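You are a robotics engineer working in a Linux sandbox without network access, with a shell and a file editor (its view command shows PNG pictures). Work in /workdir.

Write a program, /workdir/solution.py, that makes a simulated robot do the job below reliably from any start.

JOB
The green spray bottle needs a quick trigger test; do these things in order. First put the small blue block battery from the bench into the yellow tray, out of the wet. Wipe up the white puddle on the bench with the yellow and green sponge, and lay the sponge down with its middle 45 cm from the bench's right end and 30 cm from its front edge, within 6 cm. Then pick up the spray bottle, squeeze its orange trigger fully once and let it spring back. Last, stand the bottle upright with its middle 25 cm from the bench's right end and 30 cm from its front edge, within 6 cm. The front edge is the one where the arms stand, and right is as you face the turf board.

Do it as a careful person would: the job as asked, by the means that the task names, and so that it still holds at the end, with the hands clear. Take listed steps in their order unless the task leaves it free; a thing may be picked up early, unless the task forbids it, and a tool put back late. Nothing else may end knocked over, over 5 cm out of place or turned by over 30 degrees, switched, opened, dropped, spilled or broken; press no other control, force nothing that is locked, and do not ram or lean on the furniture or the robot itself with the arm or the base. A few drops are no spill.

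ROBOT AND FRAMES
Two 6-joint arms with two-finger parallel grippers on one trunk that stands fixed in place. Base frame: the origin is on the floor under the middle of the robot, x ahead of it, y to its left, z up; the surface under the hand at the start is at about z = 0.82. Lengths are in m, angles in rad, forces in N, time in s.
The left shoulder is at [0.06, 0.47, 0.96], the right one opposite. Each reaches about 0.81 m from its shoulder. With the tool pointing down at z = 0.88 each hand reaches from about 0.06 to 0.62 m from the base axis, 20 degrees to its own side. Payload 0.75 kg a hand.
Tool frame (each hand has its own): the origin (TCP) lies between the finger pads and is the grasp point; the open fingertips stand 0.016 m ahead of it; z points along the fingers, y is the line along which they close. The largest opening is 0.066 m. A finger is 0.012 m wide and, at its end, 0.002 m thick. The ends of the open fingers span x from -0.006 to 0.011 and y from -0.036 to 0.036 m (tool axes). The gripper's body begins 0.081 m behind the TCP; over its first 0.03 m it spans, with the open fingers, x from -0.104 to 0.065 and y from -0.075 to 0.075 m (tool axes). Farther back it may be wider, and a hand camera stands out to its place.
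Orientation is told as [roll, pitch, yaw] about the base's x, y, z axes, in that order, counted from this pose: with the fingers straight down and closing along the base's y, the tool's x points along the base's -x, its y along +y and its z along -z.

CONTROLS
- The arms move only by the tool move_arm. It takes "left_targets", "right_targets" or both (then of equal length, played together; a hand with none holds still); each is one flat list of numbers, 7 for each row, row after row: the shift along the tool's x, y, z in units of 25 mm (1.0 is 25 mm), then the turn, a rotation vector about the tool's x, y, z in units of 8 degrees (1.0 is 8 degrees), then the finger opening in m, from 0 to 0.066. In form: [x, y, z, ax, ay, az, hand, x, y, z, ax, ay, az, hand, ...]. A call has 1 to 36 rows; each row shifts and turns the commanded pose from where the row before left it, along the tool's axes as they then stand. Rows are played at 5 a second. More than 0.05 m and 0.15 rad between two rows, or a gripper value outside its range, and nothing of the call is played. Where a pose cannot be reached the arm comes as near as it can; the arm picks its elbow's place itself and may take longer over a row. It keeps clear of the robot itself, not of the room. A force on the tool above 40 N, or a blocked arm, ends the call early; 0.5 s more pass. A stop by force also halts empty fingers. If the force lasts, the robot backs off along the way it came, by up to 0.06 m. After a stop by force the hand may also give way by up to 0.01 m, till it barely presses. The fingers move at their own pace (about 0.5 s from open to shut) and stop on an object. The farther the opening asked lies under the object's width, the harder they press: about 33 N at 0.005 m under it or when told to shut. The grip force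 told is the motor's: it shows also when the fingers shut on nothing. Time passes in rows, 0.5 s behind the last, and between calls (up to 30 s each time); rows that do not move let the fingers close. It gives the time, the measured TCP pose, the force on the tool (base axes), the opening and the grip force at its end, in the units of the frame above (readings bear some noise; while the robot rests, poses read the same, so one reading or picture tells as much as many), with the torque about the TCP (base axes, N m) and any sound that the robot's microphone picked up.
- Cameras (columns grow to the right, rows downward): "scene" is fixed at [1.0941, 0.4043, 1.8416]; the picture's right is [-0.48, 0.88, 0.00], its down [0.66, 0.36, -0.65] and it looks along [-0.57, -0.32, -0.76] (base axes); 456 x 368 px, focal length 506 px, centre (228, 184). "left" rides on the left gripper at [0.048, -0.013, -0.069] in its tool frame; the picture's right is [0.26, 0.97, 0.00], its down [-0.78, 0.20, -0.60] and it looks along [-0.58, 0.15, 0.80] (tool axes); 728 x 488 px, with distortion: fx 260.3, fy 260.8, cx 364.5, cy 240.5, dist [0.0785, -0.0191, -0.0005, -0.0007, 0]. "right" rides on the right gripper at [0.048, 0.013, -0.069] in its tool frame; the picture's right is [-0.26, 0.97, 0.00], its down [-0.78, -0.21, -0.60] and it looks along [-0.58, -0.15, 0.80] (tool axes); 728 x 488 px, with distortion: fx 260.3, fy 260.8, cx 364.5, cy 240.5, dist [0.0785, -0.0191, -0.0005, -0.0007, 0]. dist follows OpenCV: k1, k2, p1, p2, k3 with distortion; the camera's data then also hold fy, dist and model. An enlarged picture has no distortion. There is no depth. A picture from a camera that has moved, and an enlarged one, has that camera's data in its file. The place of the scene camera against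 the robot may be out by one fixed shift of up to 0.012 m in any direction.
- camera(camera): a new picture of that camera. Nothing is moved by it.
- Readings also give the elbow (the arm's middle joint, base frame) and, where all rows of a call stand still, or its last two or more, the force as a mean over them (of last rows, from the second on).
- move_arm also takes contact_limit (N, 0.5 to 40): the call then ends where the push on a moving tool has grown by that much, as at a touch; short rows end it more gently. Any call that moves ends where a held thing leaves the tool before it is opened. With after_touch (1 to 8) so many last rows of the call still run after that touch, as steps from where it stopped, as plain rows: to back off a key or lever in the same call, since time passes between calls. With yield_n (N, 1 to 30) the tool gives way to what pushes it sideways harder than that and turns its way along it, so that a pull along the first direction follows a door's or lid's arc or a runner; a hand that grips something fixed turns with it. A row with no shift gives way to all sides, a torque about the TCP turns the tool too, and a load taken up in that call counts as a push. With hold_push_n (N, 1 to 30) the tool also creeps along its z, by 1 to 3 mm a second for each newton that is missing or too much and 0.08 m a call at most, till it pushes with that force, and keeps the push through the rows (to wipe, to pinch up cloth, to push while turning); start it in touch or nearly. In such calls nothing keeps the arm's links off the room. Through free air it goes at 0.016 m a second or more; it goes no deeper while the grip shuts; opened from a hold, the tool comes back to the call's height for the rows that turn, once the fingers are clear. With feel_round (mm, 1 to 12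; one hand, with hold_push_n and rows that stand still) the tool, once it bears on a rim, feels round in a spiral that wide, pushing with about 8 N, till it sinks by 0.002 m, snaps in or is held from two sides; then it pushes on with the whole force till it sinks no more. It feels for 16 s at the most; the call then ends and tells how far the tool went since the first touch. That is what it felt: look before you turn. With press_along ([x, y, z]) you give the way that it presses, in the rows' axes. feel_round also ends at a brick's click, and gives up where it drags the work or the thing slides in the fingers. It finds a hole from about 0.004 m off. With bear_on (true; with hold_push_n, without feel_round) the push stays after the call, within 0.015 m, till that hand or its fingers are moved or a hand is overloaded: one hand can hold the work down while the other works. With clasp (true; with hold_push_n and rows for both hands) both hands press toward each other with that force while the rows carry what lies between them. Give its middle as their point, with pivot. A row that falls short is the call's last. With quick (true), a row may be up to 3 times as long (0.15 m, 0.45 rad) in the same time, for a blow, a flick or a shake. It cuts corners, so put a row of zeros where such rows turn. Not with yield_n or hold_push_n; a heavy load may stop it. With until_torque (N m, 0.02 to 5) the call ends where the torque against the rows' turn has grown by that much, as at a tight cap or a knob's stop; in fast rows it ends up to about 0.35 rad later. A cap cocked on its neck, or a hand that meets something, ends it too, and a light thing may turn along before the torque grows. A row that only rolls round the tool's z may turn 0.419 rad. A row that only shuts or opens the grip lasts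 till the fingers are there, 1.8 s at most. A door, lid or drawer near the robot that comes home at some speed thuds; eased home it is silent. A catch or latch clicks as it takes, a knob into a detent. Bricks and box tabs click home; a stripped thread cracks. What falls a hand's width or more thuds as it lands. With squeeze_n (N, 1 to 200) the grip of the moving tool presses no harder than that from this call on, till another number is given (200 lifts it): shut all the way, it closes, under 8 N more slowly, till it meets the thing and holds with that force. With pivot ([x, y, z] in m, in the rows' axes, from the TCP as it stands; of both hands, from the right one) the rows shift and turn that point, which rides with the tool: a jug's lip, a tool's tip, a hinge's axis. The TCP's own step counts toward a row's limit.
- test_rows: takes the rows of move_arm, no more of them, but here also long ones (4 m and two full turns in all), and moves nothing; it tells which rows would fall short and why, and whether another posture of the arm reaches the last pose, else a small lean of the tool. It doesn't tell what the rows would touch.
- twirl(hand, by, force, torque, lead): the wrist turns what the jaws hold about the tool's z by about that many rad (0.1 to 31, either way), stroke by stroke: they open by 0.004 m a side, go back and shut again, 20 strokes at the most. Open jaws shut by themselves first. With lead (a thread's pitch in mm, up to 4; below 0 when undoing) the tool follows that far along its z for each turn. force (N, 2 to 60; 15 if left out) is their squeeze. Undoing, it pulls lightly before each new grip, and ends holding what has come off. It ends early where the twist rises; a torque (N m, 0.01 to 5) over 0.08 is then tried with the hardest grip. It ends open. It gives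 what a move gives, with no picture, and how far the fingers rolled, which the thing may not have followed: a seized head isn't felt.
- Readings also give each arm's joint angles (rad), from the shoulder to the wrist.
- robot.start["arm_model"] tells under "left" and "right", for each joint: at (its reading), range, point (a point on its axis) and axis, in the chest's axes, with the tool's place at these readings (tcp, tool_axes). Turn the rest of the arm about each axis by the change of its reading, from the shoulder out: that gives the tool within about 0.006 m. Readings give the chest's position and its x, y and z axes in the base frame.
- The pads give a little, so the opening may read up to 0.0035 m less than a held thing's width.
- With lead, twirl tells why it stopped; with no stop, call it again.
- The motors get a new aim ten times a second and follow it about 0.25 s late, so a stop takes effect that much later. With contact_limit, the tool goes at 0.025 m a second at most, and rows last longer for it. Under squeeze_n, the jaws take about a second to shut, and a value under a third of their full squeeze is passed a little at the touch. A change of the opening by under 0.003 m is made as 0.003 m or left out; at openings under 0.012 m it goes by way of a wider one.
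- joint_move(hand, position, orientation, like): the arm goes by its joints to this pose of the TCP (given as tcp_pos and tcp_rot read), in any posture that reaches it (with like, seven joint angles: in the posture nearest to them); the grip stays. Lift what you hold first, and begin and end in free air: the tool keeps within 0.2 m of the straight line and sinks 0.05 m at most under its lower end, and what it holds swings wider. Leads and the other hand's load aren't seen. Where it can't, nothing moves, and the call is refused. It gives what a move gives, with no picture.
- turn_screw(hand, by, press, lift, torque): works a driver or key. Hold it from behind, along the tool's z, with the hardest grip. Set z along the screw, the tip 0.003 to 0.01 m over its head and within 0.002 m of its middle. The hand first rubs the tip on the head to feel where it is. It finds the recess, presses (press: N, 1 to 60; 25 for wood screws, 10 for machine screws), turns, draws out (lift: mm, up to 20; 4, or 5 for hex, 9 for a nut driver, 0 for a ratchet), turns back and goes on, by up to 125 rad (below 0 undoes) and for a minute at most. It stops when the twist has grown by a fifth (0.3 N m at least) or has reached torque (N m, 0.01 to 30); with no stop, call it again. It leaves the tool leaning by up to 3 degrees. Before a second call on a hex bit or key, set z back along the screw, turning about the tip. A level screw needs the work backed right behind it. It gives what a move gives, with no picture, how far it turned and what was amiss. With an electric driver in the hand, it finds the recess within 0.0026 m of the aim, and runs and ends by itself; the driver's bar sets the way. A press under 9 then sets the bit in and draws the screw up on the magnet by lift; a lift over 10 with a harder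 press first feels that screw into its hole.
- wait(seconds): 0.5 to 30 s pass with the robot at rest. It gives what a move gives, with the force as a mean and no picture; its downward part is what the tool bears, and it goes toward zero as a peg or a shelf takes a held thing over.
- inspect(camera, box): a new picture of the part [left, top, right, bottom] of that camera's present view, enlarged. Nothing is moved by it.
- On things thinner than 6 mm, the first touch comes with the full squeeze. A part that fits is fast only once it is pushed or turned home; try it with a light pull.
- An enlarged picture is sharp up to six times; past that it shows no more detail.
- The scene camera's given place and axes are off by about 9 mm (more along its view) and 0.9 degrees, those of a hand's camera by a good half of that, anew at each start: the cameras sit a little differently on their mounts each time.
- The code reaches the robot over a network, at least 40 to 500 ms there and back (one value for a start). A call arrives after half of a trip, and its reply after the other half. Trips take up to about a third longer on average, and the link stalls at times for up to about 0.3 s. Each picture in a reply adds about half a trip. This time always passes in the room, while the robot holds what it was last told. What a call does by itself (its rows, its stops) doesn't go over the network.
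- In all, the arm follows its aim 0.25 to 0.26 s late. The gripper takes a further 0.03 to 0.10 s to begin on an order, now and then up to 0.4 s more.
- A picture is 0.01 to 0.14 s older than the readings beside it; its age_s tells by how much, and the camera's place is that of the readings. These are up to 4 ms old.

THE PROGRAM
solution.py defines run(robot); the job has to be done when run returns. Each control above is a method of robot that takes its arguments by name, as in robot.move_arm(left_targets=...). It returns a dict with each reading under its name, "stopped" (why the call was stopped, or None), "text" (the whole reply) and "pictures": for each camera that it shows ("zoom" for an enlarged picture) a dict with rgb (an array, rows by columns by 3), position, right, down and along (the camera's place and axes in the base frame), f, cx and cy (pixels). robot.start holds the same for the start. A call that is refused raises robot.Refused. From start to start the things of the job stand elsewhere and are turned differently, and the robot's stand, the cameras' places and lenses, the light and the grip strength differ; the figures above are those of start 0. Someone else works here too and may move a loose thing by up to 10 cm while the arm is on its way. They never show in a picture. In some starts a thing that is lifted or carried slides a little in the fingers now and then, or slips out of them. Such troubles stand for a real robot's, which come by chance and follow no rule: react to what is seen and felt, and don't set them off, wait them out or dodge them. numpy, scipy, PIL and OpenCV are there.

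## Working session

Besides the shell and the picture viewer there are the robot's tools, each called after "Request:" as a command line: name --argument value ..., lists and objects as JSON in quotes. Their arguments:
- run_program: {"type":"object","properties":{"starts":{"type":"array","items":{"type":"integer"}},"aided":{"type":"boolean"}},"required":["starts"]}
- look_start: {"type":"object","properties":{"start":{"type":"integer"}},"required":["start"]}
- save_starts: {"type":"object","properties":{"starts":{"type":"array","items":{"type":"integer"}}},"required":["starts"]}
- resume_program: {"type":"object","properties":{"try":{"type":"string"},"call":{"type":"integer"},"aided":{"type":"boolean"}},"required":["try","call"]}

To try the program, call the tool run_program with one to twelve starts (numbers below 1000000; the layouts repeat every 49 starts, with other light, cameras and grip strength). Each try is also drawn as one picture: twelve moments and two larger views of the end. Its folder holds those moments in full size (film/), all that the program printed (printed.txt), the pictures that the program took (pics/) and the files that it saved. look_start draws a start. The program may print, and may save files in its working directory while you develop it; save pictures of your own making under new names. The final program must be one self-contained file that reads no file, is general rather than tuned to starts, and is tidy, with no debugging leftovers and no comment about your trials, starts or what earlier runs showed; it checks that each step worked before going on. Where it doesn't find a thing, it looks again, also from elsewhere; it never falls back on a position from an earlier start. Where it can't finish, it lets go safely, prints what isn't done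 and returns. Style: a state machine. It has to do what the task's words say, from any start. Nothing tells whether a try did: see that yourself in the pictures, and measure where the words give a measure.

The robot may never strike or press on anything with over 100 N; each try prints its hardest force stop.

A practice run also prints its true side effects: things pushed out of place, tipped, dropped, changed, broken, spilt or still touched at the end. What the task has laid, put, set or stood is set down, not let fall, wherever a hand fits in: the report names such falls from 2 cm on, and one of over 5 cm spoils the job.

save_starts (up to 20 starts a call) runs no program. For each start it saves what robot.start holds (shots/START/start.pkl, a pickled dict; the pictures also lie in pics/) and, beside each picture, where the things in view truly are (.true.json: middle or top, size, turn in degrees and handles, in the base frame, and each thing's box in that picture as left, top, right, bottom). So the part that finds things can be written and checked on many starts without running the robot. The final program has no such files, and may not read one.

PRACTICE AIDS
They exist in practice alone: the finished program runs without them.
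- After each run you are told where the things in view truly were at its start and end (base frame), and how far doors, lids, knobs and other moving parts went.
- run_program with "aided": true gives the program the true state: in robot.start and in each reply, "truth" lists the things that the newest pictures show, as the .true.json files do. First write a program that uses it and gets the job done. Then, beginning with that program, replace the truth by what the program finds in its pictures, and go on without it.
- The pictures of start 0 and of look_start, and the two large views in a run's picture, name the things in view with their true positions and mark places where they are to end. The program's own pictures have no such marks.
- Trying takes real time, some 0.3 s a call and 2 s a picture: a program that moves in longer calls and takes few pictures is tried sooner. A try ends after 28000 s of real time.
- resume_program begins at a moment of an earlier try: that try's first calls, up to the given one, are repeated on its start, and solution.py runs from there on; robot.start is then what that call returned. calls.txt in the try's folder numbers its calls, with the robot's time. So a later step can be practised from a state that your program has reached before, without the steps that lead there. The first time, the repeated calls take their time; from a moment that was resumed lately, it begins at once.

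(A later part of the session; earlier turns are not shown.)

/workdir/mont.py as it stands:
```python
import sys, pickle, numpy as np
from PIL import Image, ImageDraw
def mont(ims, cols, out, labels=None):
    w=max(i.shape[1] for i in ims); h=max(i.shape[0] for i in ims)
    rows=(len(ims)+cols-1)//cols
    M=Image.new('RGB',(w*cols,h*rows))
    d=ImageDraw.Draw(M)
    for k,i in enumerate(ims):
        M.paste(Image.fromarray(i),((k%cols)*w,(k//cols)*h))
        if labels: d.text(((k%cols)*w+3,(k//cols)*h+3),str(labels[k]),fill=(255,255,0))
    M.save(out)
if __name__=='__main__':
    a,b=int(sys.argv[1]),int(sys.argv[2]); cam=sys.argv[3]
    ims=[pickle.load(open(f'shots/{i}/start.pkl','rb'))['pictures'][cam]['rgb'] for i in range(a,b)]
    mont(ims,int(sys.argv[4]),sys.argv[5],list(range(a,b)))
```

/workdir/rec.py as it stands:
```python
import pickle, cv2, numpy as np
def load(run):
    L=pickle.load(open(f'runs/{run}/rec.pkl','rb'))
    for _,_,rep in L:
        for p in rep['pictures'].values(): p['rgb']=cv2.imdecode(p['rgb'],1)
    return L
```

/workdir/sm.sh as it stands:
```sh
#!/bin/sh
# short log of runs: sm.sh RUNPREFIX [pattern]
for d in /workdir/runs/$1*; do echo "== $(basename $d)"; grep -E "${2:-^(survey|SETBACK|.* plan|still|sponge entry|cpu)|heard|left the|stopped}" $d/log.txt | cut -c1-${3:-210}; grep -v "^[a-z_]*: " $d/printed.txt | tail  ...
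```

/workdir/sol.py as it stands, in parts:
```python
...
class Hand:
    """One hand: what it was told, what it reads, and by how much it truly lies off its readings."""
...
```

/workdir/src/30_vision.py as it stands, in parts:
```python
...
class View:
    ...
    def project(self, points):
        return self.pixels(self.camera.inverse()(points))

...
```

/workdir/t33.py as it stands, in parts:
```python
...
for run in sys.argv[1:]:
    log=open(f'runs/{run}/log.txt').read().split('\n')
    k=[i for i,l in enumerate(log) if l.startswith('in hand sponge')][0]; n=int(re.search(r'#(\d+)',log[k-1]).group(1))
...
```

Request:
run_program --starts '[1,2,3,4,6,7,9,17]'

```text
start 1: the program ran to its end; ended at 204 s after 141 calls; force stops 0; side effects: sponge was laid on the spill, not wiped over it; picture: runs/032_start1/film.png
truly, at the start (base frame, m): block battery middle [0.57, 0.2, 0.828], turned 7.0 degrees; samples tray middle [0.521, 0.311, 0.84], turned 174.0 degrees; sponge middle [0.284, 0.145, 0.836]; bench top top [0.615, 0.37, 0.82], turned -90.0 degrees; small spray bottle trigger middle [0.432, -0.28, 1.0], turned to -0.0 degrees (shut 0.0, open 20.0); small spray bottle middle [0.455, -0.259, 0.932], turned 43.0 degrees; measuring jug middle [0.36, 0.685, 0.892], turned -90.0 degrees; insulating tape middle [0.545, 0.685, 0.829], turned -90.0 degrees; cross screwdriver middle [0.545, 0.87, 0.835], turned -86.0 degrees; pipe offcut middle [0.38, 0.45, 0.828], turned -90.0 degrees; filter head middle [0.7, -0.13, 0.917], turned -90.0 degrees; station module middle [0.656, 0.73, 0.837], turned -93.0 degrees; sprinkler cap with the brown nozzle middle [0.705, -0.035, 0.946], turned -90.0 degrees; station module middle [0.668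, 0.794, 0.837], turned -76.0 degrees; station module middle [0.653, 0.86, 0.837], turned -96.0 degrees; filter bowl middle [0.7, -0.13, 0.861], turned -90.0 degrees
truly, at the end (base frame, m): block battery middle [0.525, 0.311, 0.831], turned 69.0 degrees; samples tray middle [0.521, 0.309, 0.84], turned 174.0 degrees; sponge middle [0.284, 0.145, 0.836]; bench top top [0.615, 0.37, 0.82], turned -90.0 degrees; small spray bottle trigger middle [0.432, -0.28, 1.0], turned to -0.0 degrees (shut 0.0, open 20.0); small spray bottle middle [0.455, -0.259, 0.932], turned 43.0 degrees; pipe offcut middle [0.38, 0.45, 0.828], turned -90.0 degrees; barbed tee middle [0.496, 0.335, 0.831], turned 170.0 degrees; barbed end stop middle [0.481, 0.283, 0.831], turned 164.0 degrees; barbed joiner middle [0.55, 0.269, 0.831], turned -178.0 degrees; barbed elbow middle [0.573, 0.337, 0.831], turned 178.0 degrees
truly, parts that move: small spray bottle trigger turns from 0 (shut) to 20 (open) degrees: -0 at the start, -0 to -0 on the way, -0 at the end; sprinkler riser with the brown nozzle slides from 0 (shut) to 80 (open) mm: -0 at the start, -0 to -0 on the way, -0 at the end; sprinkler riser with the green nozzle slides from 0 (shut) to 45 (open) mm: -0 at the start, -0 to -0 on the way, -0 at the end
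stow_battery: dropped on purpose
pick_battery: the left arm stopped in row 6 (left hand): the held thing left the tool; the commanded pose is now the measured one
pick_battery: the jaws missed the battery
not done: wipe up the puddle
not done: lay the sponge in its place
not done: squeeze the trigger
not done: stand the bottle in its place

start 2: the program ran to its end; ended at 154 s after 97 calls; force stops 0; side effects: sponge was laid on the spill, not wiped over it; picture: runs/032_start2/film.png
truly, at the start (base frame, m): block battery middle [0.59, 0.165, 0.828], turned -96.0 degrees; samples tray middle [0.557, 0.315, 0.84], turned -78.0 degrees; sponge middle [0.397, 0.197, 0.836]; bench top top [0.615, 0.37, 0.82], turned -90.0 degrees; small spray bottle middle [0.279, -0.199, 0.932], turned 10.0 degrees; barbed tee middle [0.541, 0.283, 0.831], turned -78.0 degrees; barbed elbow middle [0.527, 0.347, 0.831], turned -78.0 degrees; barbed end stop middle [0.594, 0.283, 0.831], turned -88.0 degrees; pipe offcut middle [0.405, 0.45, 0.828], turned -90.0 degrees; barbed joiner middle [0.582, 0.351, 0.831], turned -70.0 degrees; catch cup middle [0.72, 0.14, 0.868], turned -90.0 degrees; filter head middle [0.725, -0.13, 0.917], turned -90.0 degrees; catch cup middle [0.73, 0.24, 0.868], turned -90.0 degrees; sprinkler cap with the brown nozzle middle [0.73, -0.035, 0.946], turned -90.0 degrees; sprinkler riser with the brown nozzle middle [0.73, -0.035, 0.9], slid to -0.0 (shut 0.0, open 0.08); sprinkler cap with the green nozzle middle [0.735, 0.035, 0.911], turned -90.0 degrees
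truly, at the end (base frame, m): block battery middle [0.57, 0.317, 0.835], turned -168.0 degrees; samples tray middle [0.562, 0.313, 0.84], turned -78.0 degrees; sponge middle [0.397, 0.197, 0.836]; bench top top [0.615, 0.37, 0.82], turned -90.0 degrees; small spray bottle trigger middle [0.248, -0.205, 1.0], turned to -0.0 degrees (shut 0.0, open 20.0); small spray bottle middle [0.279, -0.199, 0.932], turned 10.0 degrees; pipe offcut middle [0.405, 0.45, 0.828], turned -90.0 degrees; measuring jug middle [0.36, 0.685, 0.892], turned -90.0 degrees; barbed elbow middle [0.531, 0.345, 0.831], turned -78.0 degrees; barbed tee middle [0.544, 0.28, 0.831], turned -78.0 degrees; barbed joiner middle [0.586, 0.349, 0.831], turned -69.0 degrees; barbed end stop middle [0.596, 0.282, 0.835], turned -93.0 degrees
truly, parts that move: sprinkler riser with the brown nozzle slides from 0 (shut) to 80 (open) mm: -0 at the start, -0 to -0 on the way, -0 at the end; sprinkler riser with the green nozzle slides from 0 (shut) to 45 (open) mm: -0 at the start, -0 to -0 on the way, -0 at the end; small spray bottle trigger turns from 0 (shut) to 20 (open) degrees: -0 at the start, -0 to -0 on the way, -0 at the end; station one bleed lever turns from 0 (shut) to 90 (open) degrees: 0 at the start, 0 to 0 on the way, 0 at the end
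stow_battery: dropped on purpose
not done: wipe up the puddle
not done: lay the sponge in its place
not done: squeeze the trigger
not done: stand the bottle in its place

start 3: the program ran to its end; ended at 134 s after 75 calls; force stops 0; side effects: sponge was laid on the spill, not wiped over it; picture: runs/032_start3/film.png
truly, at the start (base frame, m): block battery middle [0.65, 0.142, 0.828], turned 159.0 degrees; samples tray middle [0.583, 0.437, 0.84], turned 77.0 degrees; sponge middle [0.355, 0.33, 0.836]; bench top top [0.615, 0.47, 0.82], turned -90.0 degrees; small spray bottle trigger middle [0.328, -0.122, 1.0], turned to -0.0 degrees (shut 0.0, open 20.0); small spray bottle middle [0.326, -0.153, 0.932], turned -94.0 degrees; barbed joiner middle [0.545, 0.415, 0.831], turned 85.0 degrees; barbed elbow middle [0.597, 0.395, 0.831], turned 77.0 degrees; pipe offcut middle [0.392, 0.55, 0.828], turned -90.0 degrees; barbed end stop middle [0.563, 0.481, 0.831], turned 67.0 degrees; catch cup middle [0.707, 0.24, 0.868], turned -90.0 degrees; sprinkler cap with the green nozzle middle [0.722, 0.135, 0.911], turned -90.0 degrees; sprinkler cap with the brown nozzle middle [0.717, 0.065, 0.946], turned -90.0 degrees; barbed tee middle [0.612, 0.459, 0.831], turned 77.0 degrees; sprinkler riser with the green nozzle middle [0.722, 0.135, 0.882], slid to -0.0 (shut 0.0, open 0.045); catch cup middle [0.717, 0.34, 0.868], turned -90.0 degrees
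truly, at the end (base frame, m): block battery middle [0.57, 0.422, 0.841], turned 90.0 degrees; samples tray middle [0.583, 0.437, 0.84], turned 77.0 degrees; sponge middle [0.35, 0.33, 0.836]; bench top top [0.615, 0.47, 0.82], turned -90.0 degrees; small spray bottle trigger middle [0.328, -0.122, 1.0], turned to -0.0 degrees (shut 0.0, open 20.0); small spray bottle middle [0.326, -0.153, 0.932], turned -94.0 degrees; pipe offcut middle [0.392, 0.55, 0.828], turned -90.0 degrees; barbed joiner middle [0.546, 0.415, 0.831], turned 85.0 degrees; barbed end stop middle [0.563, 0.481, 0.831], turned 67.0 degrees; barbed elbow middle [0.597, 0.395, 0.831], turned 77.0 degrees
truly, parts that move: small spray bottle trigger turns from 0 (shut) to 20 (open) degrees: -0 at the start, -0 to -0 on the way, -0 at the end; sprinkler riser with the green nozzle slides from 0 (shut) to 45 (open) mm: -0 at the start, -0 to -0 on the way, -0 at the end; sprinkler riser with the brown nozzle slides from 0 (shut) to 80 (open) mm: -0 at the start, -0 to -0 on the way, -0 at the end
stow_battery: dropped on purpose
not done: wipe up the puddle
not done: lay the sponge in its place
not done: squeeze the trigger
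not done: stand the bottle in its place

start 4: the program ran to its end; ended at 82 s after 48 calls; force stops 0; side effects: sponge was laid on the spill, not wiped over it; picture: runs/032_start4/film.png
truly, at the start (base frame, m): block battery middle [0.509, 0.033, 0.828], turned 29.0 degrees; samples tray middle [0.566, 0.203, 0.84], turned -117.0 degrees; sponge middle [0.325, 0.137, 0.836]; bench top top [0.615, 0.32, 0.82], turned -90.0 degrees; small spray bottle trigger middle [0.322, -0.219, 1.0], turned to -0.0 degrees (shut 0.0, open 20.0); small spray bottle middle [0.291, -0.223, 0.932], turned -173.0 degrees; barbed tee middle [0.533, 0.189, 0.831], turned -117.0 degrees; barbed end stop middle [0.574, 0.155, 0.831], turned -127.0 degrees; barbed elbow middle [0.563, 0.247, 0.831], turned -117.0 degrees; pipe offcut middle [0.406, 0.4, 0.828], turned -90.0 degrees; barbed joiner middle [0.608, 0.215, 0.831], turned -109.0 degrees; catch cup middle [0.721, 0.09, 0.868], turned -90.0 degrees
truly, at the end (base frame, m): block battery middle [0.514, 0.18, 0.831], turned -27.0 degrees; samples tray middle [0.566, 0.203, 0.84], turned -117.0 degrees; sponge middle [0.325, 0.137, 0.836]; small spray bottle trigger middle [0.322, -0.219, 1.0], turned to -0.0 degrees (shut 0.0, open 20.0); small spray bottle middle [0.291, -0.223, 0.932], turned -173.0 degrees; pipe offcut middle [0.406, 0.4, 0.828], turned -90.0 degrees; barbed elbow middle [0.563, 0.247, 0.831], turned -117.0 degrees
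truly, parts that move: small spray bottle trigger turns from 0 (shut) to 20 (open) degrees: -0 at the start, -0 to -0 on the way, -0 at the end; sprinkler riser with the brown nozzle slides from 0 (shut) to 80 (open) mm: -0 at the start, -0 to -0 on the way, -0 at the end; sprinkler riser with the green nozzle slides from 0 (shut) to 45 (open) mm: -0 at the start, -0 to -0 on the way, -0 at the end
stow_battery: dropped on purpose
the battery fell into the tray and could not be set down anew
not done: wipe up the puddle
not done: lay the sponge in its place
not done: squeeze the trigger
not done: stand the bottle in its place

start 6: the program ran to its end; ended at 94 s after 48 calls; force stops 0; side effects: battery new was dropped, not set down; sponge was laid on the spill, not wiped over it; block battery was let fall 6 cm into its place; picture: runs/032_start6/film.png
truly, at the start (base frame, m): block battery middle [0.585, -0.003, 0.828], turned -122.0 degrees; samples tray middle [0.579, 0.31, 0.84], turned -151.0 degrees; sponge middle [0.364, 0.223, 0.836]; bench top top [0.615, 0.37, 0.82], turned -90.0 degrees; small spray bottle trigger middle [0.342, -0.124, 1.0], turned to -0.0 degrees (shut 0.0, open 20.0); small spray bottle middle [0.373, -0.123, 0.932], turned 2.0 degrees; barbed end stop middle [0.559, 0.265, 0.831], turned -161.0 degrees; barbed tee middle [0.543, 0.316, 0.831], turned -151.0 degrees; pipe offcut middle [0.405, 0.45, 0.828], turned -90.0 degrees; barbed joiner middle [0.621, 0.297, 0.831], turned -143.0 degrees; filter head middle [0.725, -0.13, 0.917], turned -90.0 degrees; barbed elbow middle [0.601, 0.348, 0.831], turned -151.0 degrees; sprinkler cap with the brown nozzle middle [0.73, -0.035, 0.946], turned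 -90.0 degrees; sprinkler riser with the brown nozzle middle [0.73, -0.035, 0.9], slid to -0.0 (shut 0.0, open 0.08); catch cup middle [0.72, 0.14, 0.868], turned -90.0 degrees; filter bowl middle [0.725, -0.13, 0.861], turned -90.0 degrees
truly, at the end (base frame, m): block battery middle [0.565, 0.314, 0.836], turned -83.0 degrees; samples tray middle [0.579, 0.31, 0.84], turned -151.0 degrees; sponge middle [0.364, 0.223, 0.836]; bench top top [0.615, 0.37, 0.82], turned -90.0 degrees; small spray bottle trigger middle [0.342, -0.124, 1.0], turned to -0.0 degrees (shut 0.0, open 20.0); small spray bottle middle [0.373, -0.123, 0.932], turned 2.0 degrees; pipe offcut middle [0.405, 0.45, 0.828], turned -90.0 degrees; barbed tee middle [0.531, 0.323, 0.831], turned -157.0 degrees; barbed end stop middle [0.559, 0.265, 0.831], turned -161.0 degrees; barbed elbow middle [0.601, 0.348, 0.831], turned -151.0 degrees
truly, parts that move: small spray bottle trigger turns from 0 (shut) to 20 (open) degrees: -0 at the start, -0 to -0 on the way, -0 at the end; sprinkler riser with the brown nozzle slides from 0 (shut) to 80 (open) mm: -0 at the start, -0 to -0 on the way, -0 at the end; sprinkler riser with the green nozzle slides from 0 (shut) to 45 (open) mm: -0 at the start, -0 to -0 on the way, -0 at the end
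stow_battery: dropped on purpose
the battery fell into the tray and could not be set down anew
not done: wipe up the puddle
not done: lay the sponge in its place
not done: squeeze the trigger
not done: stand the bottle in its place

start 7: the program ran to its end; ended at 121 s after 74 calls; force stops 0; side effects: sponge was laid on the spill, not wiped over it; picture: runs/032_start7/film.png
truly, at the start (base frame, m): block battery middle [0.602, -0.022, 0.828], turned 36.0 degrees; samples tray middle [0.589, 0.371, 0.84], turned 49.0 degrees; sponge middle [0.371, 0.198, 0.836]; bench top top [0.665, 0.37, 0.82], turned -90.0 degrees; small spray bottle trigger middle [0.37, -0.22, 1.0], turned to -0.0 degrees (shut 0.0, open 20.0); small spray bottle middle [0.382, -0.192, 0.932], turned 67.0 degrees; barbed elbow middle [0.581, 0.327, 0.831], turned 48.0 degrees; barbed joiner middle [0.545, 0.37, 0.831], turned 57.0 degrees; pipe offcut middle [0.43, 0.45, 0.828], turned -90.0 degrees; barbed tee middle [0.625, 0.377, 0.831], turned 49.0 degrees; barbed end stop middle [0.593, 0.42, 0.831], turned 39.0 degrees
truly, at the end (base frame, m): block battery middle [0.585, 0.367, 0.831], turned 63.0 degrees; samples tray middle [0.591, 0.37, 0.84], turned 49.0 degrees; sponge middle [0.371, 0.198, 0.836]; bench top top [0.665, 0.37, 0.82], turned -90.0 degrees; small spray bottle trigger middle [0.37, -0.22, 1.0], turned to -0.0 degrees (shut 0.0, open 20.0); small spray bottle middle [0.382, -0.192, 0.932], turned 67.0 degrees; pipe offcut middle [0.43, 0.45, 0.828], turned -90.0 degrees; barbed joiner middle [0.547, 0.369, 0.831], turned 57.0 degrees; measuring jug middle [0.41, 0.685, 0.892], turned -90.0 degrees; barbed elbow middle [0.583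, 0.327, 0.831], turned 49.0 degrees; barbed end stop middle [0.595, 0.419, 0.831], turned 39.0 degrees
truly, parts that move: small spray bottle trigger turns from 0 (shut) to 20 (open) degrees: -0 at the start, -0 to -0 on the way, -0 at the end; sprinkler riser with the green nozzle slides from 0 (shut) to 45 (open) mm: -0 at the start, -0 to -0 on the way, -0 at the end; sprinkler riser with the brown nozzle slides from 0 (shut) to 80 (open) mm: -0 at the start, -0 to -0 on the way, -0 at the end
stow_battery: dropped on purpose
not done: wipe up the puddle
not done: lay the sponge in its place
not done: squeeze the trigger
not done: stand the bottle in its place

start 9: the program ran to its end; ended at 119 s after 73 calls; force stops 0; side effects: sponge was laid on the spill, not wiped over it; picture: runs/032_start9/film.png
truly, at the start (base frame, m): block battery middle [0.493, 0.14, 0.828], turned 176.0 degrees; samples tray middle [0.546, 0.303, 0.84], turned -170.0 degrees; sponge middle [0.368, 0.266, 0.836]; bench top top [0.615, 0.42, 0.82], turned -90.0 degrees; small spray bottle trigger middle [0.355, -0.156, 1.0], turned to -0.0 degrees (shut 0.0, open 20.0); small spray bottle middle [0.35, -0.125, 0.932], turned 98.0 degrees; barbed end stop middle [0.513, 0.267, 0.831], turned 180.0 degrees; barbed tee middle [0.515, 0.321, 0.831], turned -170.0 degrees; barbed joiner middle [0.581, 0.276, 0.831], turned -162.0 degrees; filter head middle [0.734, -0.08, 0.917], turned -90.0 degrees; barbed elbow middle [0.58, 0.332, 0.831], turned -170.0 degrees; pipe offcut middle [0.414, 0.5, 0.828], turned -90.0 degrees; filter bowl middle [0.734, -0.08, 0.861], turned -90.0 degrees; sprinkler cap with the green nozzle middle [0.744, 0.085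, 0.911], turned -90.0 degrees; sprinkler riser with the green nozzle middle [0.744, 0.085, 0.882], slid to -0.0 (shut 0.0, open 0.045)
truly, at the end (base frame, m): block battery middle [0.556, 0.298, 0.831], turned -96.0 degrees; samples tray middle [0.548, 0.301, 0.84], turned -170.0 degrees; sponge middle [0.368, 0.266, 0.836]; bench top top [0.615, 0.42, 0.82], turned -90.0 degrees; small spray bottle trigger middle [0.355, -0.156, 1.0], turned to -0.0 degrees (shut 0.0, open 20.0); small spray bottle middle [0.35, -0.125, 0.932], turned 98.0 degrees; pipe offcut middle [0.414, 0.5, 0.828], turned -90.0 degrees; barbed tee middle [0.516, 0.319, 0.831], turned -170.0 degrees; barbed end stop middle [0.515, 0.265, 0.831], turned 180.0 degrees; barbed elbow middle [0.581, 0.33, 0.831], turned -170.0 degrees; barbed joiner middle [0.583, 0.275, 0.831], turned -162.0 degrees
truly, parts that move: small spray bottle trigger turns from 0 (shut) to 20 (open) degrees: -0 at the start, -0 to -0 on the way, -0 at the end; sprinkler riser with the green nozzle slides from 0 (shut) to 45 (open) mm: -0 at the start, -0 to -0 on the way, -0 at the end; sprinkler riser with the brown nozzle slides from 0 (shut) to 80 (open) mm: -0 at the start, -0 to -0 on the way, -0 at the end
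stow_battery: dropped on purpose
not done: wipe up the puddle
not done: lay the sponge in its place
not done: squeeze the trigger
not done: stand the bottle in its place

start 17: the program ran to its end; ended at 461 s after 249 calls; force stops 0; side effects: sponge was laid on the spill, not wiped over it; picture: runs/032_start17/film.png
truly, at the start (base frame, m): block battery middle [0.516, -0.091, 0.828], turned -19.0 degrees; samples tray middle [0.514, 0.284, 0.84], turned -57.0 degrees; sponge middle [0.408, 0.098, 0.836]; small spray bottle trigger middle [0.405, -0.281, 1.0], turned to -0.0 degrees (shut 0.0, open 20.0); small spray bottle middle [0.436, -0.284, 0.932], turned -6.0 degrees; barbed tee middle [0.51, 0.248, 0.831], turned -57.0 degrees; barbed elbow middle [0.474, 0.304, 0.831], turned -58.0 degrees; barbed end stop middle [0.56, 0.267, 0.831], turned -67.0 degrees; pipe offcut middle [0.38, 0.4, 0.828], turned -90.0 degrees; barbed joiner middle [0.525, 0.326, 0.831], turned -49.0 degrees; filter head middle [0.7, -0.18, 0.917], turned -90.0 degrees; sprinkler cap with the brown nozzle middle [0.705, -0.085, 0.946], turned -90.0 degrees; sprinkler riser with the brown nozzle middle [0.705, -0.085, 0.9], slid to -0.0 (shut 0.0, open 0.08); catch cup middle [0.695, 0.09, 0.868], turned -90.0 degrees; sprinkler cap with the green nozzle middle [0.71, -0.015, 0.911], turned -90.0 degrees
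truly, at the end (base frame, m): block battery middle [0.505, 0.296, 0.831], turned 46.0 degrees; samples tray middle [0.516, 0.283, 0.84], turned -58.0 degrees; sponge middle [0.408, 0.098, 0.836]; bench top top [0.615, 0.32, 0.82], turned -90.0 degrees; small spray bottle trigger middle [0.405, -0.281, 1.0], turned to -0.0 degrees (shut 0.0, open 20.0); small spray bottle middle [0.436, -0.284, 0.932], turned -6.0 degrees; pipe offcut middle [0.38, 0.4, 0.828], turned -90.0 degrees; barbed elbow middle [0.476, 0.303, 0.831], turned -58.0 degrees; barbed joiner middle [0.527, 0.326, 0.831], turned -50.0 degrees; barbed tee middle [0.512, 0.247, 0.831], turned -58.0 degrees; barbed end stop middle [0.562, 0.266, 0.831], turned -68.0 degrees
truly, parts that move: small spray bottle trigger turns from 0 (shut) to 20 (open) degrees: -0 at the start, -0 to -0 on the way, -0 at the end; sprinkler riser with the brown nozzle slides from 0 (shut) to 80 (open) mm: -0 at the start, -0 to -0 on the way, -0 at the end; sprinkler riser with the green nozzle slides from 0 (shut) to 45 (open) mm: -0 at the start, -0 to -0 on the way, -0 at the end
stow_battery: dropped on purpose
seek_battery: the battery has not been found
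seek_battery: the battery has not been found
seek_battery: the battery has not been found
seek_battery: the battery has not been found
seek_battery: the battery has not been found
seek_battery: the battery has not been found
seek_battery: the battery has not been found
seek_battery: the battery has not been found
not done: wipe up the puddle
not done: lay the sponge in its place
not done: squeeze the trigger
not done: stand the bottle in its place
```

```bash
cd /workdir; ./sm.sh 032 "^(DROP|tumbled|SETBACK|battery plan|tray plan|locate battery|in hand|cpu)" 150
```

```text
== 032_start1
battery plan left 126.6 az-66 ln25
locate battery [0.579 0.211] moved [2.1 7.4] -0.044 score 9.1 err [-0.  -0.8  5.7] [ 0.3 -3.6  0.6]
locate battery [0.578 0.207] moved [-0.8 -4.1] 1.1 score 9.8 err [-0.  -0.8  5.3] [-1.2 -4.3  0.6]
in hand battery 0.914 [ 2.2 -0.3 -2.7] [ 1.1 -0.  -0.4]
DROP tray [0.544 0.321 0.885]
SETBACK stow_battery dropped on purpose
tumbled 3 [0.544 0.306 0.846] [0.547 0.305 0.845] [-0.681  0.652 -0.334] 0.543
battery plan left 78.4 az180 ln20
locate battery [0.547 0.308] moved [0.8 2.5] -1.7 score 3.0 err [ 0.3 -2.2  3.1] [-0.1 -2.6  0.6]
locate battery [0.549 0.308] moved [1.3 0.6] 1.4 score 3.0 err [ 0.3 -2.2  5.1] [ 1.2 -3.9  0.6]
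SETBACK pick_battery the left arm stopped in row 6 (left hand): the held thing left the tool; the commanded pose is now the measured one
tumbled 3 [0.545 0.311 0.845] [0.548 0.311 0.844] [0.673 0.698 0.245] 0.514
battery plan left 74.0 az8 ln15
locate battery [0.547 0.308] moved [-1.3 -2.2] 2.0 score 3.2 err [ 0.3 -3.1  4.1] [-2.2 -1.3  0.7]
locate battery [0.545 0.309] moved [-2.4  0.7] -3.6 score 4.3 err [ 0.3 -3.1  2.9] [-2.2 -1.1  0.7]
SETBACK pick_battery the jaws missed the battery
tumbled 3 [0.551 0.316 0.845] [0.553 0.314 0.844] [-0.679 -0.641  0.358] 0.553
battery plan left 96.9 az-8 ln10
locate battery [0.557 0.314] moved [ 3.7 -0.2] -4.0 score 2.0 err [ 0.3 -3.8  5.2] [-0.9 -2.6  0.8]
locate battery [0.554 0.312] moved [-3.2 -2. ] 161.0 score 2.4 err [ 0.3 -3.8 16.2] [-2.3 -2.2  0.8]
battery plan left 95.6 az180 ln15
locate battery [0.554 0.312] moved [ 0.058 -0.232] 4.5 score 2.3 err [ 0.3 -3.8 14.6] [-2.1 -2.7  0.8]
locate battery [0.552 0.314] moved [-1.9  2.7] -4.5 score 1.7 err [ 0.3 -3.8 15. ] [-2.1 -2.6  0.8]
in hand battery 0.276 [-8.7  5.3 -8.5] [-0.019 -0.036 -0.894]
tray plan 1.8 [0.011 0.002 0.049] az-15 ln16
in hand battery 0.271 [3.6 2.2 3.8] [ 0.4  2.3 -0.4]
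cpu 20.7
not done: wipe up the puddle
not done: lay the sponge in its place
not done: squeeze the trigger
not done: stand the bottle in its place
== 032_start17
battery plan right 60.0 az-90 ln30
locate battery [ 0.516 -0.09 ] moved [-0.5 -2.6] 1.5 score 8.3 err [-1.8 -0.5  4.8] [ 0.   1.3 -2.7]
locate battery [ 0.517 -0.088] moved [1.7 2.1] -1.0 score 9.8 err [-1.8 -0.5  1.4] [ 0.3 -1.1 -2.7]
in hand battery 0.983 [ 1.4 -2.5 -1.4] [ 0.6 -2.7 -0. ]
in hand battery 0.975 [ 0.094  0.014 -0.185] [ 0.097 -0.295  0.015]
locate battery [0.501 0.004] moved [13.   3.7] 1.9 score 6.7 err [-1.8 -0.5  3.8] [ 0.4 -1.4 -2.7]
battery plan left 31.3 az180 ln25
locate battery [0.497 0.005] moved [-4.5  1.2] -0.788 score 6.5 err [1.8 0.5 3.2] [ 3.6 -3.4 -0.3]
locate battery [0.499 0.002] moved [ 2.1 -3.2] 0.306 score 7.7 err [1.8 0.5 1.3] [ 2.4 -4.1 -0.3]
in hand battery 0.888 [ 0.3  1.8 -0.9] [ 0.185 -0.031 -0.066]
DROP roll [0.479 0.104 0.845]
SETBACK stow_battery dropped on purpose
tumbled 3 [0.501 0.055 0.837] [0.505 0.057 0.838] [ 0.621  0.766 -0.167] 0.469
SETBACK seek_battery the battery has not been found
tumbled 3 [0.501 0.056 0.838] [0.505 0.057 0.838] [ 0.62   0.765 -0.177] 0.466
SETBACK seek_battery the battery has not been found
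tumbled 3 [0.501 0.055 0.837] [0.505 0.057 0.839] [ 0.622 -0.773  0.128] 0.45
SETBACK seek_battery the battery has not been found
tumbled 3 [0.502 0.055 0.837] [0.505 0.057 0.839] [ 0.614 -0.779  0.127] 0.453
SETBACK seek_battery the battery has not been found
tumbled 3 [0.501 0.055 0.837] [0.505 0.057 0.839] [ 0.632  0.759 -0.156] 0.461
SETBACK seek_battery the battery has not been found
tumbled 3 [0.502 0.055 0.836] [0.505 0.057 0.838] [ 0.62  -0.769  0.153] 0.436
SETBACK seek_battery the battery has not been found
tumbled 3 [0.502 0.055 0.836] [0.506 0.053 0.835] [ 0.566  0.707 -0.425] 0.448
SETBACK seek_battery the battery has not been found
tumbled 3 [0.502 0.055 0.836] [0.506 0.056 0.837] [ 0.595 -0.788  0.158] 0.436
SETBACK seek_battery the battery has not been found
tumbled 3 [0.503 0.054 0.835] [0.514 0.048 0.827] [ 0.311 -0.222 -0.924] 0.539
battery plan left 24.1 az-0 ln25
locate battery [0.509 0.056] moved [-4.3  7.1] 8.3 score 3.2 err [ 4.4  0.9 10.6] [ 2.4 -4.3 -0.8]
locate battery [0.511 0.056] moved [1.1 0.4] -0.234 score 1.7 err [ 4.4  0.9 11.7] [ 2.  -3.7 -0.8]
in hand battery 0.567 [ 2.2 -0.7 -3.6] [ 4.2  4.1 -1.1]
tray plan 3.0 [ 0.01  -0.002  0.037] az-165 ln22
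in hand battery 0.716 [ 0.5   -0.193  0.242] [ 5.4  3.6 -2.7]
cpu 53.2
not done: wipe up the puddle
not done: lay the sponge in its place
not done: squeeze the trigger
not done: stand the bottle in its place
== 032_start2
battery plan left 26.5 az-0 ln25
locate battery [0.596 0.173] moved [-1.7  6.2] -0.313 score 9.2 err [0.4 1.5 3.6] [ 2.6 -3.6 -1.8]
locate battery [0.594 0.17 ] moved [-2.3 -2.8] 0.155 score 10.7 err [0.4 1.5 4. ] [ 1.6 -2.8 -1.8]
in hand battery 1.0 [-0.125 -0.359 -0.017] [ 1.3  1.7 -0. ]
DROP sponge edge [0.42  0.238 0.865]
SETBACK stow_battery dropped on purpose
tumbled 3 [0.446 0.287 0.839] [0.449 0.285 0.834] [ 0.057  0.815 -0.577] 0.689
battery plan left 44.8 az-90 ln20
locate battery [0.439 0.291] moved [-10.   6.] -0.532 score 4.3 err [-0.   1.3 -7.4] [ 1.1  0.3 -2.1]
locate battery [0.441 0.291] moved [2.  0.3] 0.039 score 4.6 err [-0.   1.3 -1.6] [ 0.7  0.4 -2.1]
in hand battery 0.669 [ 7.8  3.2 -5.1] [ 1.4 -1.7 -0.3]
tray plan 2.7 [ 0.003 -0.002  0.033] az-90 ln22
in hand battery 0.592 [ 0.5  0.5 -1. ] [-0.765  0.782 -0.522]
cpu 17.3
not done: wipe up the puddle
not done: lay the sponge in its place
not done: squeeze the trigger
not done: stand the bottle in its place
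== 032_start3
battery plan left 72.2 az-90 ln40
locate battery [0.658 0.144] moved [ 0.2 -3.1] 0.16 score 7.9 err [-0.4 -0.1  5.8] [-0.7 -2.2  1. ]
locate battery [0.656 0.143] moved [-2.3 -1.5] 1.2 score 9.3 err [-0.4 -0.1  4.4] [-1.9 -2.2  1. ]
in hand battery 0.99 [ 0.5  0.9 -2.4] [ 0.567  0.197 -0.239]
DROP sponge top [0.339 0.333 0.865]
SETBACK stow_battery dropped on purpose
tumbled 2 [0.335 0.34  0.865] [0.335 0.338 0.865] [ 0.349  0.202 -0.915] 0.597
battery plan left 49.6 az180 ln25
locate battery [0.346 0.346] moved [11.6  8.4] -4.4 score 4.4 err [-0.4 -0.1 15.2] [-1.8 -3.   1. ]
locate battery [0.342 0.346] moved [-4.4 -0.3] -0.91 score 3.7 err [-0.4 -0.1 14.1] [-1.9 -3.3  1. ]
in hand battery 0.549 [-0.2  1.   2.2] [ 3.   0.3 -3.1]
tray plan 7.3 [-0.008 -0.001  0.038] az-75 ln25
in hand battery 0.521 [-6.5  2.2  9.5] [-0.5 -0.3 -1.9]
cpu 19.6
not done: wipe up the puddle
not done: lay the sponge in its place
not done: squeeze the trigger
not done: stand the bottle in its place
== 032_start4
battery plan left 23.1 az180 ln25
locate battery [0.516 0.026] moved [-1.2 -2.6] -0.515 score 6.2 err [-0.5 -1.4  8.2] [-6.7  0.1  2.2]
locate battery [0.513 0.026] moved [-3.2 -0.9] -0.387 score 7.7 err [-0.5 -1.4  9.6] [-7.3  1.1  2.2]
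in hand battery 0.815 [ 0.874  0.381 -0.899] [ 0.3  2.2 -0.5]
DROP rim [0.505 0.201 0.875]
SETBACK stow_battery dropped on purpose
tumbled 3 [0.51  0.171 0.845] [0.507 0.173 0.854] [ 0.844 -0.083 -0.53 ] 0.763
cpu 9.1
the battery fell into the tray and could not be set down anew
not done: wipe up the puddle
not done: lay the sponge in its place
not done: squeeze the trigger
not done: stand the bottle in its place
== 032_start6
battery plan left 82.1 az180 ln45
locate battery [ 0.579 -0.013] moved [ -8.  -11.9] -0.419 score 8.8 err [-0.674 -0.271  0.57 ] [ 0.7  1.8 -1.6]
locate battery [ 0.582 -0.011] moved [2.6 1.5] -0.748 score 10.1 err [-0.674 -0.271  0.519] [ 1.5  1.7 -1.6]
in hand battery 0.976 [-1.1  0.3 -3. ] [-1.5 -1.5 -0.1]
DROP tray [0.558 0.32  0.885]
SETBACK stow_battery dropped on purpose
tumbled 3 [0.562 0.312 0.851] [0.57  0.308 0.837] [-0.809  0.34   0.48 ] 0.497
cpu 11.1
the battery fell into the tray and could not be set down anew
not done: wipe up the puddle
not done: lay the sponge in its place
not done: squeeze the trigger
not done: stand the bottle in its place
== 032_start7
battery plan left 144.2 az180 ln50
locate battery [ 0.606 -0.023] moved [-0.8 -2.7] -0.058 score 7.5 err [0.1 2.8 2. ] [0.967 0.321 0.347]
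locate battery [ 0.605 -0.023] moved [-1.6  0.2] -0.119 score 10.1 err [0.1 2.8 0.7] [0.918 0.356 0.347]
in hand battery 0.642 [-0.8  2.6 -1.5] [-0.028  0.404 -0.142]
DROP sponge edge [0.342 0.17  0.865]
SETBACK stow_battery dropped on purpose
tumbled 3 [0.33  0.115 0.834] [0.333 0.111 0.828] [ 0.415 -0.153  0.897] 0.605
battery plan left 14.8 az180 ln15
locate battery [0.331 0.11 ] moved [-1.9 -0.7] -0.424 score 6.0 err [-0.1  3.9  9. ] [ 0.629 -0.418  0.049]
locate battery [0.33  0.111] moved [-0.788  0.885] 0.044 score 3.8 err [-0.1  3.9 10.7] [ 2.6 -0.9  0. ]
in hand battery 0.62 [4.  0.8 8.5] [-2.6  0.6  3.1]
tray plan 1.9 [-0.009 -0.004  0.042] az-77 ln15
in hand battery 0.623 [-8.3 -1.6 -8.3] [-3.2  0.9 -1.1]
cpu 13.9
not done: wipe up the puddle
not done: lay the sponge in its place
not done: squeeze the trigger
not done: stand the bottle in its place
== 032_start9
battery plan left 25.2 az180 ln15
locate battery [0.498 0.144] moved [-0.2 -1.8] -1.3 score 8.6 err [-0.3  0.4  6.9] [-1.  -4.4 -2.7]
locate battery [0.495 0.143] moved [-2.4 -0.4] 1.1 score 10.1 err [-0.3  0.4  4.4] [-2.1 -3.4 -2.7]
in hand battery 1.0 [0.643 0.272 0.662] [ 0.21   0.678 -0.026]
DROP sponge top [0.366 0.249 0.865]
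SETBACK stow_battery dropped on purpose
tumbled 2 [0.361 0.254 0.874] [0.364 0.249 0.864] [ 0.158 -0.11  -0.981] 0.571
battery plan left 37.8 az-0 ln30
locate battery [0.364 0.239] moved [  0.4 -10. ] -178.5 score 5.7 err [ 0.1  0.4 10.3] [-2.8 -3.2 -3.3]
battery plan left 37.7 az180 ln30
locate battery [0.367 0.238] moved [ 2.5 -0.2] 0.09 score 7.4 err [ 0.1  0.4 11.7] [-2.9 -3.8 -3.3]
locate battery [0.367 0.242] moved [0.7 3.5] 0.498 score 6.1 err [0.1 0.4 9.9] [-3.7 -4.7 -3.3]
in hand battery 0.988 [0.604 0.14  0.492] [-5.9 -4.2  2.5]
tray plan 7.0 [ 0.006 -0.002  0.032] az-14 ln35
in hand battery 0.583 [ -7.5  -0.2 -13.7] [-1.1  0.6  1.5]
cpu 17.5
not done: wipe up the puddle
not done: lay the sponge in its place
not done: squeeze the trigger
not done: stand the bottle in its place
```

```bash
cd /workdir; cat > t46.py <<'EOF'
import sys, re, pickle
from off import *
import off
from rec import load
from mont import mont
class Replay:
    Refused=RuntimeError
    def __init__(s,L): s.L=L; s.start=L[0][2]; s.n=0
    def camera(s,camera): return s.L[s.n][2]
def cases(run, most=1):
    """close views before each 'tumbled' line, with the hand's error of the survey before"""
    L=load(run); R=Replay(L); H={h:Hand(R,h) for h in('left','right')}; cams=[]; out=[]; errs=None
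    def look(n):
        R.n=n; h=H[L[n][1]['camera']]; h.reply=next(L[k][2] for k in range(n,-1,-1) if L[k][0]!='camera'); return h.look()
    for l in open(f'runs/{run}/log.txt'):
        m=re.match(r'\s+#(\d+) camera',l)
        if m and 'scene' not in l:
            cams.append(int(m[1]))
            if not H[L[cams[-1]][1]['camera']].mount_found: look(cams[-1])
        if l.startswith('survey'):
            errs=eval(l[l.rindex('[['):]); cams=[]
            for h,e in zip(('right','left'),errs): H[h].error=np.r_[0,0,e[0],np.radians(e[1:4])]
        if l.startswith('tumbled') and len(out)<most:
            out.append(([look(n) for n in cams[-3:]], np.array(re.findall(r'\[(.*?)\]',l)[0].split(),float)))
    return out
def crop(v, im, p, r=48, k=2):
    c=np.round(v.project(p)).astype(int); im=cv2.copyMakeBorder(im,r,r,r,r,cv2.BORDER_CONSTANT)
    return cv2.resize(im[c[1]:c[1]+2*r,c[0]:c[0]+2*r],None,fx=k,fy=k,interpolation=cv2.INTER_CUBIC)
if __name__=='__main__':
    C={s:cases(f'032_start{s}')[0] for s in (1,2,3,4,6,7,9,17)}; pickle.dump(C,open('/tmp/tumb.pkl','wb')); ims=[]
    for s,(V,spot) in C.items():
        for v in V[:2]:
            ims.append(crop(v,np.clip(v.rgb,0,255).astype(np.uint8),spot,40))
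            ims.append(crop(v,np.dstack([(255*v.colour[c]).astype(np.uint8) for c in('white','print','blue')]),spot,40))
    mont(ims,8,'v/z.png')
EOF
python3 t46.py
```

```text
(no output)
```

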